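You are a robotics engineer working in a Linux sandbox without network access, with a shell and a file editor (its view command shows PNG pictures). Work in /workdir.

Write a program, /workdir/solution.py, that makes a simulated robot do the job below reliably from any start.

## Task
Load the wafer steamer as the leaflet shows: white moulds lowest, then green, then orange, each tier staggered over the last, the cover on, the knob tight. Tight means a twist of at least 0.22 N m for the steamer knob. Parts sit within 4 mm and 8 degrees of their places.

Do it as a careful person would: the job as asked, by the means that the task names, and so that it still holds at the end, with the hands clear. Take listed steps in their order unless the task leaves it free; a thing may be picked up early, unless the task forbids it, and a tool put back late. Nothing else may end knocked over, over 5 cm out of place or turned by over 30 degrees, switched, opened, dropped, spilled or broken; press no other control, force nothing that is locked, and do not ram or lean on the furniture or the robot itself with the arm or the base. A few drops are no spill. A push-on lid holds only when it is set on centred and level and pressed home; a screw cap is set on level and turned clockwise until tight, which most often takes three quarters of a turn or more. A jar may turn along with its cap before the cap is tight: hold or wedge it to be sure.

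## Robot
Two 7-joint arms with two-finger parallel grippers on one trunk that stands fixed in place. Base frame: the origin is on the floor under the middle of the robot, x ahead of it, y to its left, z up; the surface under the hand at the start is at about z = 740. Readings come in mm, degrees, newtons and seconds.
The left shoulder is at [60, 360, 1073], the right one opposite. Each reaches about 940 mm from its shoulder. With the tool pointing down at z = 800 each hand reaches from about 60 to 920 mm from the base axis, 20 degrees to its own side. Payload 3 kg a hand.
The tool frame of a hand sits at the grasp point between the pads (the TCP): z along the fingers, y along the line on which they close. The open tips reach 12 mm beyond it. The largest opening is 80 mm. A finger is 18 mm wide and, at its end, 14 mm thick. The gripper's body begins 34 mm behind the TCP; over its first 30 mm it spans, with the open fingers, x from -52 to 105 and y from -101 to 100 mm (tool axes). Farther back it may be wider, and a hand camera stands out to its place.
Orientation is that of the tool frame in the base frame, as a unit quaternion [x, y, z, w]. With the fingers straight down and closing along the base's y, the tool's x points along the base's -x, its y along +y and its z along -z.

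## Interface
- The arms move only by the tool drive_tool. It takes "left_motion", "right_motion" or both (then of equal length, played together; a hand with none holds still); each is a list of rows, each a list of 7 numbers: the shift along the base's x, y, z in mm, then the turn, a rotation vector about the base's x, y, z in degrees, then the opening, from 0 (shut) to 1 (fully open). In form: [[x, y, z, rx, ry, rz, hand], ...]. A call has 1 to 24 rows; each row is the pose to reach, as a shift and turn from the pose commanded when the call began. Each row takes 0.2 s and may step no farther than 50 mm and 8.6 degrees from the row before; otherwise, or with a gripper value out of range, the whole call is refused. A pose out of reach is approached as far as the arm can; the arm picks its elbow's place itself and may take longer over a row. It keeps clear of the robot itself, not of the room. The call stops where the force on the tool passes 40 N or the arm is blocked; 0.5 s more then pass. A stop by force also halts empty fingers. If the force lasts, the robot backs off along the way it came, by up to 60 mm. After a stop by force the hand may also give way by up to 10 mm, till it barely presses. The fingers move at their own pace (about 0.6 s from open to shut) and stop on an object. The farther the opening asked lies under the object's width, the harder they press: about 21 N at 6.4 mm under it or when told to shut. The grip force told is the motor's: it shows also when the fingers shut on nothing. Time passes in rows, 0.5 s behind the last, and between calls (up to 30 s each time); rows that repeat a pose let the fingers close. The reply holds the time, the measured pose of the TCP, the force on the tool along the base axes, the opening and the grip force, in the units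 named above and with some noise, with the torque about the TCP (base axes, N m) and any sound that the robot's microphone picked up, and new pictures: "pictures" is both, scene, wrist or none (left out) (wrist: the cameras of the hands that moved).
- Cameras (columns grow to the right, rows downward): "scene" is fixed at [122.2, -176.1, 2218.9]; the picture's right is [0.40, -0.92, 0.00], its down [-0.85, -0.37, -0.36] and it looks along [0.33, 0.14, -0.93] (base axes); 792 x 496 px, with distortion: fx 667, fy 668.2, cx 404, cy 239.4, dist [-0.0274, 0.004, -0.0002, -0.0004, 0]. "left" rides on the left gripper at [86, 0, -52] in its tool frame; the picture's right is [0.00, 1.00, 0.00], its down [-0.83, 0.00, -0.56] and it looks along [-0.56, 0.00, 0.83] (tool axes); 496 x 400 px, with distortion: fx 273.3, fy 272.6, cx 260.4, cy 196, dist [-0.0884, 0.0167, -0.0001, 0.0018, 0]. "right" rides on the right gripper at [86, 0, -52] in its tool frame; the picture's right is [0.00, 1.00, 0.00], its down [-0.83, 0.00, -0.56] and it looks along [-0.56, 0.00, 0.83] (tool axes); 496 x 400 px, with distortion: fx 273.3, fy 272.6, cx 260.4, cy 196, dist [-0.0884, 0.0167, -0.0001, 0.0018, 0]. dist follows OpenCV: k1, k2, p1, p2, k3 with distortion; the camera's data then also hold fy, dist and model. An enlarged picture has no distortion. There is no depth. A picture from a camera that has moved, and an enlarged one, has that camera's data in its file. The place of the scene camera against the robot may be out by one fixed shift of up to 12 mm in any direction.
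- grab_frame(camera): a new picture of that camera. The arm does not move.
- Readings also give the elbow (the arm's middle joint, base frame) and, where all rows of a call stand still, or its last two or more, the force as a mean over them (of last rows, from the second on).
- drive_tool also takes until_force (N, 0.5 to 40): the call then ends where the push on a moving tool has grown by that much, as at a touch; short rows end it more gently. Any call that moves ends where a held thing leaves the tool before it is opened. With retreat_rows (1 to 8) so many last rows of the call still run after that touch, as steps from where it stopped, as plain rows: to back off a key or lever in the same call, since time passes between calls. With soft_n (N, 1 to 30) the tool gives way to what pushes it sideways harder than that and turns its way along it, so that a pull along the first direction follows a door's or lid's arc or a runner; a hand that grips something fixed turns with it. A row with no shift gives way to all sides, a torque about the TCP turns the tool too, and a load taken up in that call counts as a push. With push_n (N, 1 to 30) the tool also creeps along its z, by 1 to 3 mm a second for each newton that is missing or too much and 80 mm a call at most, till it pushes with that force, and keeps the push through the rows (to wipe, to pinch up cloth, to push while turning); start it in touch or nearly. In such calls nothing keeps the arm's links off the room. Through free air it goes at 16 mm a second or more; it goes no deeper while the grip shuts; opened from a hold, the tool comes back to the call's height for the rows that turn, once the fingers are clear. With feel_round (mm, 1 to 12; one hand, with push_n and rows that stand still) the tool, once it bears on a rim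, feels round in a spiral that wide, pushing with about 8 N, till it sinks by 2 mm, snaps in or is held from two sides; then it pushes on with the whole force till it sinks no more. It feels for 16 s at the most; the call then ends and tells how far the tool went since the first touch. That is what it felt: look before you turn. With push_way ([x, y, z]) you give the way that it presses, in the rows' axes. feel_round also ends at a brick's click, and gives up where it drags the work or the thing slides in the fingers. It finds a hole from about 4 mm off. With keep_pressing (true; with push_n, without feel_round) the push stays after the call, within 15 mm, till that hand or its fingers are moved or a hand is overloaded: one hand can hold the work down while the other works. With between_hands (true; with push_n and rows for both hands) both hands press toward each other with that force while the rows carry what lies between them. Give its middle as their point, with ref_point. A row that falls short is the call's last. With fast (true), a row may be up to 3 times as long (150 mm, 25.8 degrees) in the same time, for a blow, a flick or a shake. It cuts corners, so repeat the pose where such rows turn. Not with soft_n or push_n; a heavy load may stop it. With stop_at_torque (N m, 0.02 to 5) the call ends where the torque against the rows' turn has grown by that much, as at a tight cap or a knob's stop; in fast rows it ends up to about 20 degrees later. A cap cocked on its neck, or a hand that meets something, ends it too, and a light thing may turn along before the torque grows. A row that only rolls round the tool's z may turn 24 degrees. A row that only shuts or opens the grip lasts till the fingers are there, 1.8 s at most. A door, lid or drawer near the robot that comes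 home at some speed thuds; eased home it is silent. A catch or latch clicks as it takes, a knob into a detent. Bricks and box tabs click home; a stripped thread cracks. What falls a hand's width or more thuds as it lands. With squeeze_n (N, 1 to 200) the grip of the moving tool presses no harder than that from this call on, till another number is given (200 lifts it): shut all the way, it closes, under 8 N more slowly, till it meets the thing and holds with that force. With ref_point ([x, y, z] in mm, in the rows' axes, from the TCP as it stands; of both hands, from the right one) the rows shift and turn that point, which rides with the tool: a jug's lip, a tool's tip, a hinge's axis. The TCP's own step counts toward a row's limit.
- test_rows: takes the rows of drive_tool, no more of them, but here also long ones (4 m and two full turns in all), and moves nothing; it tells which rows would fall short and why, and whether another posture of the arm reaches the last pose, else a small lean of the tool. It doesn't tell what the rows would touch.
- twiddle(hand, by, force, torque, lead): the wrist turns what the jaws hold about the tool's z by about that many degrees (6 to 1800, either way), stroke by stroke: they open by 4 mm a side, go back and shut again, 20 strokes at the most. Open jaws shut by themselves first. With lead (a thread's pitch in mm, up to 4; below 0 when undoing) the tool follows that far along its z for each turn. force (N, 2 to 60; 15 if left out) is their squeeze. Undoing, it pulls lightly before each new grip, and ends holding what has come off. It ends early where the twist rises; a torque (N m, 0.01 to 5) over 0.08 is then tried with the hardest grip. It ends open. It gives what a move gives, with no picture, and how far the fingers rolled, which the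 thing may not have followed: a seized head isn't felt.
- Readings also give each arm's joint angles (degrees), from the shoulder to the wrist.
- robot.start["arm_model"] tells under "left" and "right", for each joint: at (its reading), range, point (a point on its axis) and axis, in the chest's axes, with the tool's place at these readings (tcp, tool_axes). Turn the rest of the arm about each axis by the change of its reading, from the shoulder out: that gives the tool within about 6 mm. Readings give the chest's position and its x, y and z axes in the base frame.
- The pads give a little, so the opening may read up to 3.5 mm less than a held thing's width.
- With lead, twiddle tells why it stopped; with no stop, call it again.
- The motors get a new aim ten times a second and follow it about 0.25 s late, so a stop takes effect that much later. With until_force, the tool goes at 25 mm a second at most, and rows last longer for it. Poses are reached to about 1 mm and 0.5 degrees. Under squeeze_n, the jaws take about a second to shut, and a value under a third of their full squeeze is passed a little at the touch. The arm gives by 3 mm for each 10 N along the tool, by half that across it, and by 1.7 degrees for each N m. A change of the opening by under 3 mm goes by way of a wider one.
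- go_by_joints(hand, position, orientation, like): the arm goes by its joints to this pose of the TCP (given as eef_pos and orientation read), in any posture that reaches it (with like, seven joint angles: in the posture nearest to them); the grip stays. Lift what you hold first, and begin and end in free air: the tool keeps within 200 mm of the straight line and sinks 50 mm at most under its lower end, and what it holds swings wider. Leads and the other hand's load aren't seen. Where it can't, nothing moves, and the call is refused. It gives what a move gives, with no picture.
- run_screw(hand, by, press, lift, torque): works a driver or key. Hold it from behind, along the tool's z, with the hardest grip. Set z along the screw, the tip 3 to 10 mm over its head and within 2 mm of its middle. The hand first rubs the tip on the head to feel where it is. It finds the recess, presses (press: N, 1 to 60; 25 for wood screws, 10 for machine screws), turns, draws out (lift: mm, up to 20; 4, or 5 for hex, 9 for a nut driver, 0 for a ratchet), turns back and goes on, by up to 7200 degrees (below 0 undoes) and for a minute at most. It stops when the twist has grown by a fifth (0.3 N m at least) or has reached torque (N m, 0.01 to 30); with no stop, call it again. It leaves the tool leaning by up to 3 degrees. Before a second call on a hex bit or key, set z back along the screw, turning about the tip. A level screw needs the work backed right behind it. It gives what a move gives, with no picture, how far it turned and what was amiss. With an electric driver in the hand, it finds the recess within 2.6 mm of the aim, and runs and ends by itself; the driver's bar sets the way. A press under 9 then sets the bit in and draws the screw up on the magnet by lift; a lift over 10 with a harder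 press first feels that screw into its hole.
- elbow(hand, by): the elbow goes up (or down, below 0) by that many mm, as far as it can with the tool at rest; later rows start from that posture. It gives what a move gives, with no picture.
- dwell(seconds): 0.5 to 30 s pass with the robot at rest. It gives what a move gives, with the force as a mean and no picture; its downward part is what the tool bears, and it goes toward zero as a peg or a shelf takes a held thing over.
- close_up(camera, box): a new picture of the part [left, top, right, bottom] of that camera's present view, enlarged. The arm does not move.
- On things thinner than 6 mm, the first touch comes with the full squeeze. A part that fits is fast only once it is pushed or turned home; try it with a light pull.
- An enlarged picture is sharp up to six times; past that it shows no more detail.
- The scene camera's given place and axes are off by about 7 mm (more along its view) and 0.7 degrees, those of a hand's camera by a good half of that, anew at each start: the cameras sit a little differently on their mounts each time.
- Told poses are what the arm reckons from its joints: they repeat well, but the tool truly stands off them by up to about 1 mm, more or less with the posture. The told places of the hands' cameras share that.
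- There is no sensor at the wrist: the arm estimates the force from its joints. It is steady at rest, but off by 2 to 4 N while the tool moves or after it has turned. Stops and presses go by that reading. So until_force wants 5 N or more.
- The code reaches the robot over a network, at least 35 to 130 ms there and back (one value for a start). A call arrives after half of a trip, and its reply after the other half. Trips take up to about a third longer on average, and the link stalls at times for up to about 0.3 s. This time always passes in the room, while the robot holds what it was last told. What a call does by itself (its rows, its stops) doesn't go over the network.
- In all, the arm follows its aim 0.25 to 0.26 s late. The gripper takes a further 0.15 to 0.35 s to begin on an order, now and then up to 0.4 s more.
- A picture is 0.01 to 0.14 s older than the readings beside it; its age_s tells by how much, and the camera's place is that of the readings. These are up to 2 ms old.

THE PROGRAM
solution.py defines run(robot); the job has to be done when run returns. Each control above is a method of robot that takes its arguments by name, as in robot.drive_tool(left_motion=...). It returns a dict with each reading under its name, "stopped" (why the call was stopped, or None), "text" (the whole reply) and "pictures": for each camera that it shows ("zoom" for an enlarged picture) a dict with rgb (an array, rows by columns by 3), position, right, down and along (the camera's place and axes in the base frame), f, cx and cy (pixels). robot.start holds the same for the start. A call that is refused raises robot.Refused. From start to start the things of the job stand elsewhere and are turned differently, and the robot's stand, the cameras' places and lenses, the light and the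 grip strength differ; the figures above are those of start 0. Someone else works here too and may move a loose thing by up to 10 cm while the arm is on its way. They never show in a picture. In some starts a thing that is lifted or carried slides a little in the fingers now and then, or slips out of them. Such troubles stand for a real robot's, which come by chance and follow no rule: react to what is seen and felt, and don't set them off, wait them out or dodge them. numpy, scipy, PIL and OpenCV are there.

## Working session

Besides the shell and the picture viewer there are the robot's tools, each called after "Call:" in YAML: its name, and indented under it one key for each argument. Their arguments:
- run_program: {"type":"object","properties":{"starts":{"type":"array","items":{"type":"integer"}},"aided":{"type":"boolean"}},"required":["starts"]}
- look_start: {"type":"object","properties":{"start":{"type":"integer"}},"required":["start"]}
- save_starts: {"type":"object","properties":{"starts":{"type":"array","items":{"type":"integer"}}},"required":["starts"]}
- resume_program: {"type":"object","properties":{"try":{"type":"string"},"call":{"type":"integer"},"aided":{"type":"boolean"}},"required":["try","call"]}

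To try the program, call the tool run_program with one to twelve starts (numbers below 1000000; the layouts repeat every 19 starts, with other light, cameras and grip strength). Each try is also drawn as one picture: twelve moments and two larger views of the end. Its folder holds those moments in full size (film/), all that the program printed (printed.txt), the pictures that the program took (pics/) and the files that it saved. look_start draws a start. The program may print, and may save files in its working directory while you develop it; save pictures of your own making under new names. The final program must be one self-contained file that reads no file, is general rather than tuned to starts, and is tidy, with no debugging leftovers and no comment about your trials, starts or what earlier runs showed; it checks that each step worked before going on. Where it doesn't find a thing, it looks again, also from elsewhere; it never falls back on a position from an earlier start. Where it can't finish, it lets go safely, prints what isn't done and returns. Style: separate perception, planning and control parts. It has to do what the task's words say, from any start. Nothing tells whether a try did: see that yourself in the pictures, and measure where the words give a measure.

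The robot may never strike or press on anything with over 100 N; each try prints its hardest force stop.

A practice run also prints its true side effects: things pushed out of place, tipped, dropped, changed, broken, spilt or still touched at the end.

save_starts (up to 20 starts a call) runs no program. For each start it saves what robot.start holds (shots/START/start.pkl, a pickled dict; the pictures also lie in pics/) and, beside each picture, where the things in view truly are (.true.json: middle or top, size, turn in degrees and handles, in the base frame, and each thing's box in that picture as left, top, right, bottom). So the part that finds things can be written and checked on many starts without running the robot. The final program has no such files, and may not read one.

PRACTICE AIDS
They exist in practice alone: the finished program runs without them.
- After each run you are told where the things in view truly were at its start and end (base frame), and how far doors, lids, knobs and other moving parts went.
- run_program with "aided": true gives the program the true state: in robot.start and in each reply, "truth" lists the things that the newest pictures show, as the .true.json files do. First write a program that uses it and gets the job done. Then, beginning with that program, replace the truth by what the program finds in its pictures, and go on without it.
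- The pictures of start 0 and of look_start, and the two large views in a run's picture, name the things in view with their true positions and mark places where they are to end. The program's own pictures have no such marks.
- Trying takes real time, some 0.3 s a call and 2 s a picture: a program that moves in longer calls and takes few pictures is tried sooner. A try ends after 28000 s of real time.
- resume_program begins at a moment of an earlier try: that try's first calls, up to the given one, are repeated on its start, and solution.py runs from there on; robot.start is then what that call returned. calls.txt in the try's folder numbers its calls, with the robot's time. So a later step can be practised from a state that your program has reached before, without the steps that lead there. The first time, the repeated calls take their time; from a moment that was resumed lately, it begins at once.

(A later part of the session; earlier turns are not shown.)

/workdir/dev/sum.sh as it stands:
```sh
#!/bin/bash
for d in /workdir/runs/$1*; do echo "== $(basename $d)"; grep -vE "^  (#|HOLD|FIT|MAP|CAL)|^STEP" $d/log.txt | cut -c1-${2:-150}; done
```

```bash
cd /workdir && r=$(ls runs | tail -1); dev/sum.sh $r 220; grep -i "sound\|thud" runs/$r/log.txt | cut -c1-300
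```

```text
== 048_start545
END after call 0 real 0
CASE knob None 2 call 0
  PERCHED 5 knob 11s [(None, [585.0, 218.0, 748.0], [-32.0, 55.0]), (None, [571.0, 294.0, 733.0], [23.0, -31.0]), (None, [512.0, 243.0, 747.0], [37.0, 7.0])] explained 0
  FALLEN 7 1s [584.53 217.91 747.69] -> [582.4  217.11 749.69] lean 73.9 sup 0.47 vis 1.00
  FALLEN 9 1s [571.15 293.96 733.09] -> [569.93 292.4  738.39] lean 38.9 sup 0.35 vis 1.00
  FALLEN 11 1s [512.27 243.11 746.53] -> [507.08 242.9  751.29] lean 51.5 sup 0.42 vis 1.00
  FALLEN 13 1s [705.04 255.31 756.13] -> [714.71 247.91 733.13] lean 31.4 sup 0.31 vis 1.00
  FALLEN 15 1s [515.86 252.94 755.1 ] -> [506.4  243.55 747.74] lean 53.5 sup 0.35 vis 1.00
  RESTING 17 knob 0s share 0.95 lean 180 toward 0 [621.86 380.53 748.39] truth [([622.0, 377.0, 758.0], 90)]
  PERCHED 19 knob 10s [(None, [503.0, 248.0, 751.0], [50.0, -2.0]), (None, [507.0, 240.0, 743.0], [49.0, -12.0]), (None, [492.0, 278.0, 737.0], [35.0, 16.0])] explained 0
  FALLEN 21 1s [502.59 247.73 750.56] -> [499.13 243.45 733.57] lean 32.1 sup 0.31 vis 1.00
  FALLEN 23 1s [491.94 277.75 736.73] -> [490.29 281.97 742.27] lean 59.1 sup 0.28 vis 1.00
  FALLEN 25 1s [517.3  276.32 738.07] -> [518.95 278.77 743.14] lean 53.9 sup 0.30 vis 1.00
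  FALLEN 27 1s [507.55 251.31 753.33] -> [507.31 245.46 743.23] lean 34.0 sup 0.34 vis 1.00
  FALLEN 29 1s [576.13 300.46 744.63] -> [583.96 297.93 739.92] lean 26.7 sup 0.36 vis 1.00
  RESTING 31 knob 0s share 0.85 lean 90 toward 80 [516.93 399.28 755.27] truth [([516.0, 399.0, 758.0], 90)]
  PERCHED 33 knob 11s [(None, [496.0, 243.0, 742.0], [39.0, -37.0]), (None, [539.0, 281.0, 751.0], [50.0, -42.0]), (None, [504.0, 244.0, 741.0], [47.0, 11.0])] explained 0
  FALLEN 35 1s [496.25 242.86 741.67] -> [501.42 240.87 752.05] lean 80.8 sup 0.49 vis 1.00
  FALLEN 37 1s [538.89 280.53 751.42] -> [541.89 276.81 762.92] lean 74.0 sup 0.37 vis 1.00
  FALLEN 39 1s [503.69 243.79 741.19] -> [506.74 240.85 735.16] lean 41.9 sup 0.31 vis 1.00
  FALLEN 41 1s [503.94 256.02 756.89] -> [499.05 252.63 750.36] lean 27.6 sup 0.31 vis 1.00
  FALLEN 43 1s [570.28 325.79 732.68] -> [570.53 331.64 737.54] lean 59.2 sup 0.37 vis 1.00
  RESTING 45 knob 0s share 0.97 lean 0 toward 0 [521.48 399.7  748.39] truth [([521.0, 399.0, 750.0], 0)]
  RESTING 47 knob 0s share 0.04 lean 90 toward -10 [426.76 399.77 755.77] truth []
RESULT True
AFTER [] {'white': 3, 'green': 3, 'orange': 3} 1
CASE mould green 2 call 170
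  PERCHED 52 mould 7s [('white', [454.0, -426.0, 754.0], [2.0, -61.0]), ('orange', [633.0, -378.0, 766.0], [44.0, -24.0]), ('orange', [632.0, -378.0, 769.0], [48.0, -17.0])] explained 18
  FALLEN 54 1s [ 637.24 -488.44  755.48] -> [ 639.17 -482.43  743.32] lean 0.6 sup 1.00 vis 1.00
  RESTING 56 mould 0s share 0.88 lean 180 toward 0 [ 539.68 -499.54  751.24] truth [([539.0, -502.0, 749.0], 180)]
  PERCHED 58 mould 6s [('green', [659.0, -299.0, 761.0], [13.0, 37.0]), ('green', [636.0, -485.0, 769.0], [-32.0, 46.0]), ('green', [655.0, -474.0, 772.0], [-11.0, -13.0])] explained 26
  FALLEN 60 1s [ 658.92 -298.66  761.02] -> [ 663.23 -299.89  743.03] lean 0.9 sup 0.95 vis 1.00
  FALLEN 62 1s [ 635.88 -485.42  769.34] -> [ 635.93 -486.37  748.85] lean 25.2 sup 0.54 vis 1.00
RESULT True
AFTER [] {'white': 3, 'green': 3, 'orange': 3} 1
CASE knob None 1 call 236
  PERCHED 66 knob 10s [(None, [508.0, 246.0, 749.0], [47.0, -20.0]), (None, [505.0, 247.0, 749.0], [37.0, -35.0]), (None, [580.0, 214.0, 749.0], [43.0, 2.0])] explained 0
  FALLEN 68 1s [508.49 245.89 748.99] -> [506.64 241.45 743.07] lean 41.3 sup 0.38 vis 1.00
  FALLEN 70 1s [504.82 246.83 749.05] -> [502.01 243.13 739.5 ] lean 47.7 sup 0.38 vis 1.00
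  FALLEN 72 1s [580.03 214.12 749.01] -> [580.15 203.95 740.03] lean 15.4 sup 0.31 vis 1.00
  FALLEN 74 1s [571.92 299.08 744.45] -> [570.62 298.62 742.64] lean 43.6 sup 0.40 vis 1.00
  FALLEN 76 1s [702.16 256.31 751.01] -> [708.19 248.96 740.11] lean 27.9 sup 0.31 vis 1.00
  RESTING 78 knob 0s share 0.80 lean 90 toward 40 [556.65 397.75 756.29] truth [([556.0, 397.0, 757.0], 87)]
  PERCHED 80 knob 11s [(None, [500.0, 244.0, 753.0], [24.0, -52.0]), (None, [509.0, 241.0, 743.0], [50.0, 10.0]), (None, [506.0, 279.0, 737.0], [36.0, -3.0])] explained 0
  FALLEN 82 1s [499.66 244.38 753.28] -> [500.2  241.42 746.87] lean 62.1 sup 0.47 vis 1.00
  FALLEN 84 1s [509.19 240.77 742.68] -> [507.35 240.22 736.29] lean 53.6 sup 0.42 vis 1.00
  FALLEN 86 1s [505.67 279.29 736.61] -> [509.76 285.18 729.36] lean 68.7 sup 0.38 vis 1.00
  FALLEN 88 1s [573.09 297.35 741.39] -> [567.96 287.99 732.14] lean 14.0 sup 0.33 vis 1.00
  FALLEN 90 1s [503.26 249.12 746.03] -> [501.29 244.39 757.11] lean 21.5 sup 0.35 vis 1.00
  RESTING 92 knob 0s share 0.95 lean 0 toward 0 [541.45 401.87 748.39] truth [([541.0, 401.0, 750.0], 0)]
  RESTING 94 knob 0s share 0.05 lean 90 toward -105 [426.25 427.33 755.77] truth []
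  RESTING 96 knob 0s share 0.04 lean 41 toward -90 [424.04 240.61 753.02] truth []
RESULT True
AFTER [] {'white': 3, 'green': 3, 'orange': 3} 1
CASE mould white 1 call 352
  PERCHED 100 mould 6s [('orange', [577.0, -302.0, 761.0], [-45.0, 10.0]), ('orange', [578.0, -290.0, 752.0], [1.0, -4.0]), ('orange', [576.0, -300.0, 769.0], [-49.0, 7.0])] explained 15
  FALLEN 102 1s [524.63 -45.79 730.61] -> [525.66 -52.02 742.38] lean 1.1 sup 0.82 vis 1.00
  RESTING 104 mould 0s share 0.70 lean 85 toward -70 [ 559.01 -126.55  767.89] truth [([558.0, -128.0, 766.0], 85)]
  PERCHED 106 mould 5s [('white', [523.0, -48.0, 761.0], [30.0, 23.0]), ('white', [526.0, -44.0, 726.0], [2.0, -4.0]), ('white', [528.0, -65.0, 763.0], [-24.0, 7.0])] explained 10
  FALLEN 108 1s [523.16 -48.25 760.64] -> [525.88 -52.04 743.37] lean 0.6 sup 0.99 vis 1.00
  FALLEN 110 1s [525.64 -44.08 726.28] -> [525.83 -52.25 742.68] lean 0.8 sup 0.96 vis 0.98
  RESTING 112 mould 0s share 0.72 lean 0 toward 0 [ 559.07 -135.69  751.24] truth [([559.0, -138.0, 749.0], 0)]
  RESTING 114 mould 0s share 0.05 lean 85 toward -95 [ 417.6  -235.61  767.89] truth []
  RESTING 116 mould 0s share 0.05 lean 85 toward 95 [415.54 -72.28 767.89] truth []
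RESULT True
AFTER [] {'white': 3, 'green': 3, 'orange': 3} 1
CASE mould white 2 call 426
  PERCHED 121 mould 6s [('orange', [632.0, -379.0, 772.0], [55.0, -16.0]), ('orange', [632.0, -379.0, 771.0], [52.0, -25.0]), ('orange', [622.0, -389.0, 764.0], [22.0, 17.0])] explained 31
  FALLEN 123 1s [ 495.84 -422.05  756.82] -> [ 490.82 -422.86  769.61] lean 14.5 sup 0.30 vis 1.00
  RESTING 125 mould 0s share 0.91 lean 180 toward 0 [ 540.17 -499.36  751.24] truth [([540.0, -502.0, 749.0], 180)]
  PERCHED 127 mould 5s [('orange', [569.0, -296.0, 758.0], [-10.0, 12.0]), ('green', [653.0, -300.0, 756.0], [-5.0, 5.0]), ('orange', [567.0, -296.0, 763.0], [-12.0, 13.0])] explained 20
  FALLEN 129 1s [ 624.25 -222.36  748.24] -> [ 628.97 -225.09  770.86] lean 94.5 sup 0.33 vis 1.00
  RESTING 131 mould 0s share 0.77 lean 0 toward 0 [ 490.13 -233.5   751.24] truth [([490.0, -236.0, 749.0], 0)]
RESULT True
AFTER [] {'white': 3, 'green': 3, 'orange': 3} 1
CASE mould orange 1 call 492
  PERCHED 135 mould 4s [('orange', [636.0, -380.0, 773.0], [-30.0, -29.0]), ('white', [469.0, -208.0, 777.0], [-0.0, -58.0]), ('orange', [631.0, -387.0, 765.0], [-43.0, 1.0])] explained 35
  FALLEN 137 1s [ 636.38 -380.05  772.73] -> [ 631.24 -382.91  743.52] lean 8.5 sup 0.69 vis 1.00
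  RESTING 139 mould 0s share 0.59 lean 85 toward -85 [ 587.09 -227.25  767.89] truth [([586.0, -229.0, 766.0], 85)]
  PERCHED 141 mould 5s [('green', [730.0, -344.0, 763.0], [-7.0, 7.0]), ('green', [669.0, -301.0, 765.0], [-8.0, -44.0]), ('green', [728.0, -346.0, 763.0], [-9.0, 10.0])] explained 31
  RESTING 143 mould 0s share 0.04 lean 85 toward -70 [ 417.25 -281.63  767.89] truth []
RESULT True
AFTER [] {'white': 3, 'green': 3, 'orange': 3} 1
```

```bash
cd /workdir && ls && wc -l src/*.py && pgrep -fa memmon; cat dev/mk.sh; cat dev/e9.py
```

```text
__pycache__
dev
pics
runs
shots
solution.py
solution_v027.py
solution_v035.py
solution_v040.py
solution_v041.py
solution_v042.py
src
src_v019
src_v033
src_v035
src_v042
start0
   251 src/0_head.py
   632 src/1_perception.py
   559 src/2_planning.py
   810 src/3_control.py
  2252 total
20527 /bin/bash dev/memmon.sh
#!/bin/bash
# mk.sh LAST [RESUME state] [extra file]
cd /workdir; (cat src/*.py; echo; echo "LAST=${1:-99}"; echo "RESUME='${2:+/workdir/runs/$2}'"; cat dev/hook.py $3) > solution.py; python3 -m py_compile solution.py

def lay_overturned(job,part,quarters,rng):
    """Practice set-up: lay a part down on its side or upside down, facing any way."""
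    w=job.world; kind=part.kind; half=26.5 if kind is MOULD else 17
    for arm in job.by_nearness(part.position):
        pose=best_pose(pick_options(arm.kinematics,w,part,(52.,),w.obstacles(part)))
        if pose: break
    z=arm.table_z; near=arm.kinematics.easy_spot+[rng.uniform(0,150),rng.uniform(-150,150),0]
    for spot in spare_spots(w,part,near)+spare_spots(w,replace(part,kind=COVER),near):
        tilts=(-30,52) if quarters==2 else (-30,)
        yaws=[y for y in tool_yaws(arm.kinematics) if sum(s>1.5 for s,_ in grip_options(arm.kinematics,w,MOULD,spot,[y],tilts,w.obstacles(part)))==len(tilts)]
        if yaws: break
    spot=at_height(spot,z); yaw=rng.choice(yaws)
    job.pick(arm,part,pose)
    for k in range(1,quarters+1):
        h=half if k%2 else kind.grip_height
        job.travel(arm,pose_with(PAD_CENTRE,spot+(h+45)*UP,yaw,-30))
        arm.feel_to(pose_with(PAD_CENTRE,spot+(h-4)*UP,yaw,-30))
        job.release(arm,110)
        if k==quarters: break
        arm.look(); x=min((x for x in arm.reply['truth'] if kind.name in x['name']),key=lambda x:level_distance(x['centre'],spot))
        if abs(x['tilt']-90)>20: break
        at=np.array(x['centre'])+(kind.grip_height-kind.height/2+2)*heading(yaw)
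        pose=pose_with(PAD_CENTRE,at,yaw,52)
        job.travel(arm,pose.raised(70)); arm.opening=kind.opening; arm.move(pose.raised(45)); arm.feel_to(pose); arm.set_opening(0.)
        arm.hold(part,at-kind.grip_height*UP,np.eye(3)); arm.move(pose.raised(45),step=15)
    job.taken=replace(part,position=spot+[25,-30,0])
def report(job):
    print('AFTER',[(x['name'],x['centre'],x['tilt']) for x in _truth[0] if x['tilt'] and 'leaflet' not in x['name']],
          {c:len(job.world.loose(MOULD,c)) for c in TIER_COLOURS},len(job.world.loose(KNOB)))
def extra(job,robot):
    w=job.world; rng=np.random.default_rng(int(abs(job.steamer.centre[0])))
    for kind,colour,quarters in ((KNOB,None,2),(MOULD,'green',2),(KNOB,None,1),(MOULD,'white',1),(MOULD,'white',2),(MOULD,'orange',1)):
        print('CASE',kind.name,colour,quarters,'call',_n[0])
        part=min(w.loose(kind,colour),key=lambda p:level_distance(p.position,job.arms[1].kinematics.easy_spot))
        try: lay_overturned(job,part,quarters,rng)
        except Setback as e: print('SETUP',e); job.recover()
        print('RESULT',job.attempt('retrieve',job.retrieve,())); report(job)
    job.finish()
```

```bash
cd /workdir && cat src/3_control.py | head -420
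```

```text
# =====================================================================================
# Control
# =====================================================================================

TRIES = 8
WRIST_EASE = np.array([-160.0, 70.0])       # the last joint's range, less room for a stroke
UPRIGHT_POSTURE = [-10.0, -5.0, 0.0, 130.0, 0.0, 55.0, -10.0]
LIFT = 45.0             # clears every loose part
HEIGHT_DOUBT = 3.5      # the most by which a seen or felt height may be off


class Setback(Exception):
    """A step did not work out; it may be tried again."""


def require(condition, trouble):
    if not condition:
        raise Setback(trouble)


class Arm:
    """One arm with its gripper and its camera."""

    def __init__(self, robot, side):
        self.robot, self.side = robot, side
        self.outward = 1.0 if side == "left" else -1.0
        self.reply = robot.start
        self.kinematics = Kinematics(robot.start["arm_model"][side], robot.start["chest position"],
                                     robot.start["chest axes"])
        self.aim = ToolPose(self.reading("eef_pos"))     # the pose last commanded
        self.aim_rotation = self.rotation
        self.opening = FULL_OPENING
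        self.load = None
        self.last_loaded_at = None
        self.picture = None                              # the last full one
        self.mounting_error = np.zeros(6)
        self.dazzled = False
        self.table_z = NOMINAL_TABLE_Z

    def call(self, control, **arguments):
        try:
            return getattr(self.robot, control)(**arguments)
        except self.robot.Refused as refusal:
            raise Setback(f"{control} was refused: {refusal}") from refusal

    def reading(self, name):
        return np.array(self.reply[f"{self.side}_{name}"], float)

    @property
    def rotation(self):
        return Rotation.from_quat(self.reading("orientation")).as_matrix()

    @property
    def pose(self):
        rotation = self.rotation
        yaw = self.aim.yaw + wrap(bearing(rotation[:, 1]) - 90 - self.aim.yaw)
        return ToolPose(self.reading("eef_pos"), yaw, float(np.degrees(np.arctan2(rotation[2, 0], -rotation[2, 2]))))

    @property
    def elbow_swing(self):
        """The roll of the upper arm; it creeps up over many moves."""
        return abs(self.reading("joint angles")[2])

    @property
    def wrist_yaw(self):
        """The last joint's share in the tool's yaw."""
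        return self.outward * self.reading("joint angles")[-1]

    @property
    def held_pose(self):
        return self.pose.position + self.rotation @ self.load.offset, self.rotation @ self.load.rotation

    def hold(self, part, position, rotation):
        """Note where the held part is, given its pose in the base frame."""
        self.load = Load(part, (position - self.pose.position) @ self.rotation, self.rotation.T @ rotation)

    def check_load(self):
        if not self.load:
            return
        self.last_loaded_at = self.pose.position
        if self.reading("width") < self.load.kind.grip_width - 8 or "left the tool" in (self.reply["stopped"] or ""):
            name, self.load = self.load.kind.name, None
            raise Setback(f"the {name} left the fingers")

    # ----- moving -----

    def drive(self, poses, **options):
        """One call through these poses; returns why it was stopped, or None."""
        rows = [np.concatenate([pose.position - self.aim.position,
                                Rotation.from_matrix(pose.rotation @ self.aim_rotation.T).as_rotvec(degrees=True),
                                [self.opening / FULL_OPENING]]).tolist() for pose in poses]
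        self.reply = self.call("drive_tool", **{f"{self.side}_motion": rows}, **options)
        if self.reply["stopped"] or np.linalg.norm(self.reading("eef_pos") - poses[-1].position) > 6:
            self.aim = between(self.aim, poses[-1], 0.5)
            self.adopt_pose()
            return self.reply["stopped"] or "out of reach"
        self.aim, self.aim_rotation = poses[-1], poses[-1].rotation
        return None

    def adopt_pose(self, share=1.0):
        """Draw the record of the commanded pose toward the measured one."""
        turn = Rotation.from_matrix(self.rotation @ self.aim_rotation.T).as_rotvec()
        self.aim = between(self.aim, self.pose, share)
        self.aim_rotation = Rotation.from_rotvec(share * turn).as_matrix() @ self.aim_rotation

    def stand(self, rows=1, **options):
        still = [[0.0] * 6 + [self.opening / FULL_OPENING]] * rows
        self.reply = self.call("drive_tool", **{f"{self.side}_motion": still}, **options)

    def set_opening(self, opening):
        if opening != self.opening:
            self.opening = opening
            self.stand()

    def move(self, *corners, step=40.0):
        """Move through free air."""
        poses = pace([self.aim, *corners], min(step, 28.0) if self.load else step)
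        for first in range(0, len(poses), 24):
            stopped = self.drive(poses[first:first + 24])
            self.check_load()
            require(not stopped, f"the {self.side} arm was held up: {stopped}")
        self.adopt_pose(0.15)

    def rise_to(self, height):
        """Move straight up until the tool is this high over the table."""
        rise = self.table_z + height - self.aim.position[2]
        if rise > 0:
            self.move(self.aim.raised(rise), step=20)

    def right_elbow(self):
        """Take up the same pose with the elbow upright."""
        self.reply = self.call("go_by_joints", hand=self.side, position=self.aim.position.tolist(),
                               orientation=Rotation.from_matrix(self.aim.rotation).as_quat().tolist(),
                               like=UPRIGHT_POSTURE)
        self.adopt_pose()

    def feel_to(self, pose):
        """Move slowly until the pose or a light touch; returns how far above the pose the tool ends."""
        start, way = self.aim, pose.position - self.aim.position
        count = int(np.clip(np.linalg.norm(way) / 4, 2, 24))
        if self.drive([between(start, pose, (k + 1) / count) for k in range(count)], until_force=8.0):
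            self.check_load()
            self.aim = between(start, pose, (self.pose.position - start.position) @ way / max(way @ way, 1.0))
            self.aim_rotation = self.aim.rotation
        self.check_load()
        return self.pose.position[2] - pose.position[2]

    def feel_round(self):
        """Let a held part that bears on the rod's tip find it with its bore."""
        self.stand(2, push_n=8.0, feel_round=4.0, push_way=[0, 0, -1])
        self.adopt_pose()
        self.check_load()

    def twiddle(self, by):
        """Spin the knob clockwise down its thread, by this many degrees or until it meets the cover."""
        before, self.load = self.wrist_yaw, None
        self.reply = self.call("twiddle", hand=self.side, by=by, torque=0.2, lead=THREAD_PITCH)
        self.aim = replace(self.aim, yaw=self.aim.yaw + self.wrist_yaw - before)
        self.adopt_pose()
        self.opening = KNOB.opening

    def wring(self):
        """Turn the knob on by a little, pressing the steamer down so that it stays; returns the twist."""
        self.set_opening(0.0)
        start, pressed = self.aim, self.aim.raised(-4)
        self.drive([between(start, pressed, share) for share in (0.4, 0.7, 1.0, 1.0)]
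                   + [replace(pressed, yaw=pressed.yaw - turn) for turn in (3, 6, 9, 12)])
        strained = self.reading("wrist_torque")[2]
        self.set_opening(KNOB.opening)
        twist = strained - self.reading("wrist_torque")[2]
        self.move(replace(start, yaw=self.aim.yaw))
        return twist

    # ----- looking -----

    def camera_box(self, points):
        """The part of the camera's picture that holds these points, with some room around them."""
        along = self.rotation @ CAMERA_AXIS
        right = self.rotation[:, 1]
        picture = dict(self.picture, position=self.pose.position + self.rotation @ CAMERA_MOUNT,
                       right=right, down=np.cross(along, right), along=along)
        pixels = View(picture, self.mounting_error).project(points)
        size = np.array(self.picture["rgb"].shape[1::-1])
        half = np.clip(((np.ptp(pixels, axis=0) + 24) / size).max(), 1 / 6, 1) * size / 2
        middle = np.clip((pixels.min(axis=0) + pixels.max(axis=0)) / 2, half, size - half)
        return [int(v) for v in (*(middle - half), *(middle + half))]

    def look(self, at=None):
        """A new view; enlarged around the points `at` if these are given."""
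        if at is None:
            self.stand(pictures="wrist")
            picture = self.picture = self.reply["pictures"][self.side]
        else:
            self.stand()
            picture = self.call("close_up", camera=self.side, box=self.camera_box(at))["pictures"]["zoom"]
        self.check_load()
        view = View(picture, self.mounting_error)
        if self.load and at is not None:        # a small part's rim shows between the fingers
            return view
        margin = 1.0 if self.mounting_error.any() else 4.0
        return view.behind(hand_solids(self.pose.position, self.rotation, float(self.reading("width")), margin))

    def look_at(self, kind, position):
        """A view of a part close by, enlarged if it is small."""
        return self.look(position + cylinder(kind.radius + 4, -4, kind.height + 4) if kind.radius < 30 else None)

    def look_in_hand(self):
        """Measure anew how the held part sits between the pads."""
        view = self.look_at(self.load.kind, self.held_pose[0])
        match = fit_close(view, self.load.kind, *self.held_pose)
        require(match.convincing, f"the held {self.load.kind.name} is not seen well")
        self.hold(self.load.part, match.position, match.rotation)
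        return view


class Job:
    """The steps of the leaflet."""

    def __init__(self, robot):
        self.world = World()
        self.arms = [Arm(robot, "left"), Arm(robot, "right")]
        self.busy_arm = self.carrier = self.arms[0]
        self.taken = None       # the part that the carrier picked up, until it is seen to have arrived

    @property
    def steamer(self):
        return self.world.steamer

    # ----- getting about -----

    def by_nearness(self, point):
        return sorted(self.arms, key=lambda arm: level_distance(arm.kinematics.shoulder, point))

    def busy_first(self):
        return sorted(self.arms, key=lambda arm: (arm.dazzled, arm is not self.busy_arm))

    def follow_route(self, arm, pose):
        arm.move(*plan_route(arm.kinematics, arm.pose, pose, self.world.obstacles(), arm.load))

    def park(self, arm):
        rest = ToolPose(np.array([540.0, 470.0 * arm.outward, self.world.table_z + 310]))
        if np.linalg.norm(arm.pose.position - rest.position) > 10 or abs(arm.pose.yaw) > 5:
            self.follow_route(arm, rest)
            if arm.elbow_swing > 25:
                arm.right_elbow()

    def travel(self, arm, pose):
        for other in self.arms:
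            if other is not arm:
                self.park(other)
        self.busy_arm = arm
        if not arm.load:
            arm.opening = FULL_OPENING
            if arm.elbow_swing > 60:
                self.park(arm)
        self.follow_route(arm, pose)

    # ----- looking at the table -----

    def sweep(self, arm, shift=0.0):
        """Views of the arm's half of the table."""
        views = []
        for x, y, height in ((400, 470, 310), (620, 440, 290), (620, 110, 290), (420, 110, 310)):
            station = np.array([x + shift, (y - shift) * arm.outward, self.world.table_z + height])
            self.travel(arm, ToolPose(station, shift * arm.outward))
            views.append(arm.look())
            self.world.note_parts(views[-1], arm.table_z)
        return views

    def calibrate(self, arm, views):
        """Look at the nearest parts from all round to learn how the camera sits on the hand."""
        easy = arm.kinematics.easy_spot
        marks = [p.position for p in self.world.parts if p.kind in (LEAF, MOULD)] or [easy]
        nearest = min(marks, key=lambda p: level_distance(p, easy))
        spot = at_height(easy + np.clip(nearest - easy, -200, [130, 200, 0]), self.world.table_z)
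        for yaw, tilt in ((60, 0), (60, 36), (-50, 0), (-130, 40), (-150, 0)):
            yaw *= arm.outward
            pose = ToolPose(spot - 35 * heading(yaw) * (tilt == 0) + 190 * UP, yaw, tilt)
            if arm.kinematics.reaches(pose):
                self.travel(arm, pose)
                views.append(arm.look())
        result = calibrate(views, arm.table_z)
        require(result, f"the {arm.side} camera sees too few parts")
        arm.mounting_error, arm.table_z = result
        arm.dazzled = np.mean([view.colours.dazzled for view in views]) > 0.5

    def survey(self):
        seen = []
        for arm in self.arms[::-1]:
            views = self.sweep(arm)
            self.calibrate(arm, views)
            seen += [(view, arm.table_z) for view in views]
        heights = [arm.table_z for arm in self.arms]
        require(np.ptp(heights) < 5, "the two cameras disagree about the table's height")
        self.world.table_z = np.mean(heights)
        self.world.parts = []
        for view, table_z in seen:
            self.world.note_parts(view, table_z)
        self.world.note_table([view for view, _ in seen])
        self.world.steamer = Steamer(self.find(FOOT)[0].position)

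    def find(self, kind, colour=None):
        """The loose parts of this sort; if the map has none, the table is searched from ever other places."""
        for shift, arm in itertools.product((0.0, 40.0), self.busy_first()):
            if colour:
                self.read_colours(shift)
            if self.world.loose(kind, colour):
                break
            self.sweep(arm, shift)
        require(self.world.loose(kind, colour), f"no {colour or 'loose'} {kind.name} is to be seen")
        return self.world.loose(kind, colour)

    def read_colours(self, shift):
        """Show the moulds that only a dazzled camera has seen to the other one."""
        for arm, part in itertools.product(self.arms, self.world.loose(MOULD)):
            if part.colour_in_doubt and not arm.dazzled:
                if pose := plan_glance(arm.kinematics, self.world, part.position, shift / 2):
                    self.travel(arm, pose)
                    self.world.note_parts(arm.look(), arm.table_z)

    # ----- looking at the steamer -----

    def locate_steamer(self, arm, view):
        """Fit the steamer's topmost wide part in a view; returns whether it was found."""
        steamer = self.steamer
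        outline, height, yaw = steamer.top_outline()
        origin = steamer.origin(arm.table_z, height)
        past_moulds = view.behind(steamer.solids_above(arm.table_z, origin[2] + PLATE_TOP))
        outermost = outline[level_distance(outline, (0, 0)) > FOOT.disc[0] - 0.5]
        steamer.in_doubt = True
        for sight, edges, reach, turn, least in ((past_moulds, outline, 8, 8, 0.65), (view, outermost, 8, 8, 0.55),
                                                 (view, outline, 8, 8, 0.5), (view, outline, 110, 30, 0.7)):
            match = fit_level(sight, edges, origin, yaw or 0.0, reach, 0 if yaw is None else turn)
            if match.convincing and match.support > least:
                steamer.in_doubt = level_distance(match.position, origin) > 8
                steamer.centre = match.position
                if yaw is not None:
                    steamer.leaf_yaws[-1] = match.yaw
                return True
        return False

    def sight_steamer(self, arm, near_yaw):
        """Bring the camera straight over the rod, wherever the steamer stands by now; returns a view of it all."""
        steamer = self.steamer
        for _ in range(4):
            top = steamer.origin(arm.table_z, ROD_TOP + 25 * steamer.knob_on)
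            pose = plan_view(arm.kinematics, self.world, top, 130.0, (44.0, 34.0, 20.0), near_yaw)
            require(pose, "the camera cannot be brought over the rod")
            self.travel(arm, pose.raised(steamer.top_outline()[1]))
            view = arm.look()
            require(self.locate_steamer(arm, view), "the steamer is not seen")
            if not steamer.in_doubt:
                arm.move(pose.shifted(at_height(steamer.centre - view.position, 0)))
                return view
        raise Setback("the steamer does not stay in its place")

    def settle_doubt(self):
        if self.steamer and self.steamer.in_doubt:
            arm = self.by_nearness(self.steamer.centre)[0]
            with contextlib.suppress(Setback):      # a fallen part may hide it
                self.sight_steamer(arm, arm.aim.yaw)

    def look_down_rod(self, arm, near_yaw):
        """Measure the rod's place and the turn of its hexagon."""
        steamer = self.steamer
        overview = self.sight_steamer(arm, near_yaw)
        rough_yaw = steamer.leaf_yaws[-1] - 60.0 * steamer.top_tier if steamer.leaf_yaws else 0.0
        if steamer.covered:
            self.centre_rod(arm, circle(TIP_RADIUS, ROD_TOP), 0)
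        elif len(steamer.leaf_yaws) < len(TIER_COLOURS):
            seen_yaw = self.centre_rod(arm, hexagon(HEX_RADIUS, HEX_TOP), 30)
            steamer.hex_yaw = rough_yaw + wrap(seen_yaw - rough_yaw, 60.0)
        else:       # the top hub hides the hexagon, but the middle leaf was squared on it
            self.centre_rod(arm, hexagon(BORE_RADIUS, COLLAR_TOP + len(TIER_COLOURS) * TIER_HEIGHT, hole=True), 30)
            past_top_tier = overview.behind(steamer.solids_above(arm.table_z, steamer.tier_origin(arm.table_z, 2)[2]))
            middle = fit_level(past_top_tier, steamer.leaf_outline(1), steamer.tier_origin(arm.table_z, 1),
                               rough_yaw + 60.0, 8, 8)
            if middle.convincing and middle.support > 0.7:
                steamer.hex_yaw = middle.yaw - 60.0

    def centre_rod(self, arm, outline, turn):
        """Fit an outline round the rod in an enlarged view; returns its yaw."""
        origin = self.steamer.origin(arm.table_z)
        match = fit_rod(arm.look(origin + circle(8, outline[0, 2])[:, :3]), outline, origin, turn)
        require(match.convincing, "the rod is not seen well")
        self.steamer.centre = match.position
        return match.yaw

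    # ----- handling -----

    def choose(self, kind, colour, goal, goal_yaw=None, arms=None):
        """An arm and its way to bring a part to the goal. If need be, the part is first moved into its reach."""
        arms = arms or self.arms
        for _ in range(2):
            parts = sorted(self.find(kind, colour), key=lambda part: level_distance(part.position, goal))
            options = [(arm, plan) for arm in arms for part in parts
                       if (plan := plan_transfer(arm.kinematics, self.world, part, goal, goal_yaw))]
            if options:
                return max(options, key=lambda o: o[1].score + 0.7 * (o[0] is self.busy_arm) - 3 * o[0].dazzled
                           - level_distance(o[1].part.position, goal) / 1500)
            self.move_on_table((giver, plan_relay(giver.kinematics, taker.kinematics, self.world, part, goal))
                               for part, giver, taker in itertools.product(parts, self.arms, arms))
        raise Setback(f"the {kind.name} cannot be brought to its place")

    def move_on_table(self, options):
        """Carry out the first of these (arm, transfer or None) that there is."""
        arm, plan = next((option for option in options if option[1]), (None, None))
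        require(plan, "a part or its place is out of reach")
        self.pick(arm, plan.part, plan.pick)
        self.world.parts.append(self.set_down(arm, plan.goal, plan.place.yaw))
        self.taken = None

    def aim_at(self, arm, part, pose):
        """Look at a part from over its grip; returns the corrected grip and the part's match."""
        kind, planned, world = part.kind, replace(part), self.world
        view = arm.look()
        if not part.fallen:
            world.note_parts(view, arm.table_z)
            require(part in world.parts, f"the {kind.name} is no longer where it was")
            part.position = at_height(part.position, arm.table_z)
```

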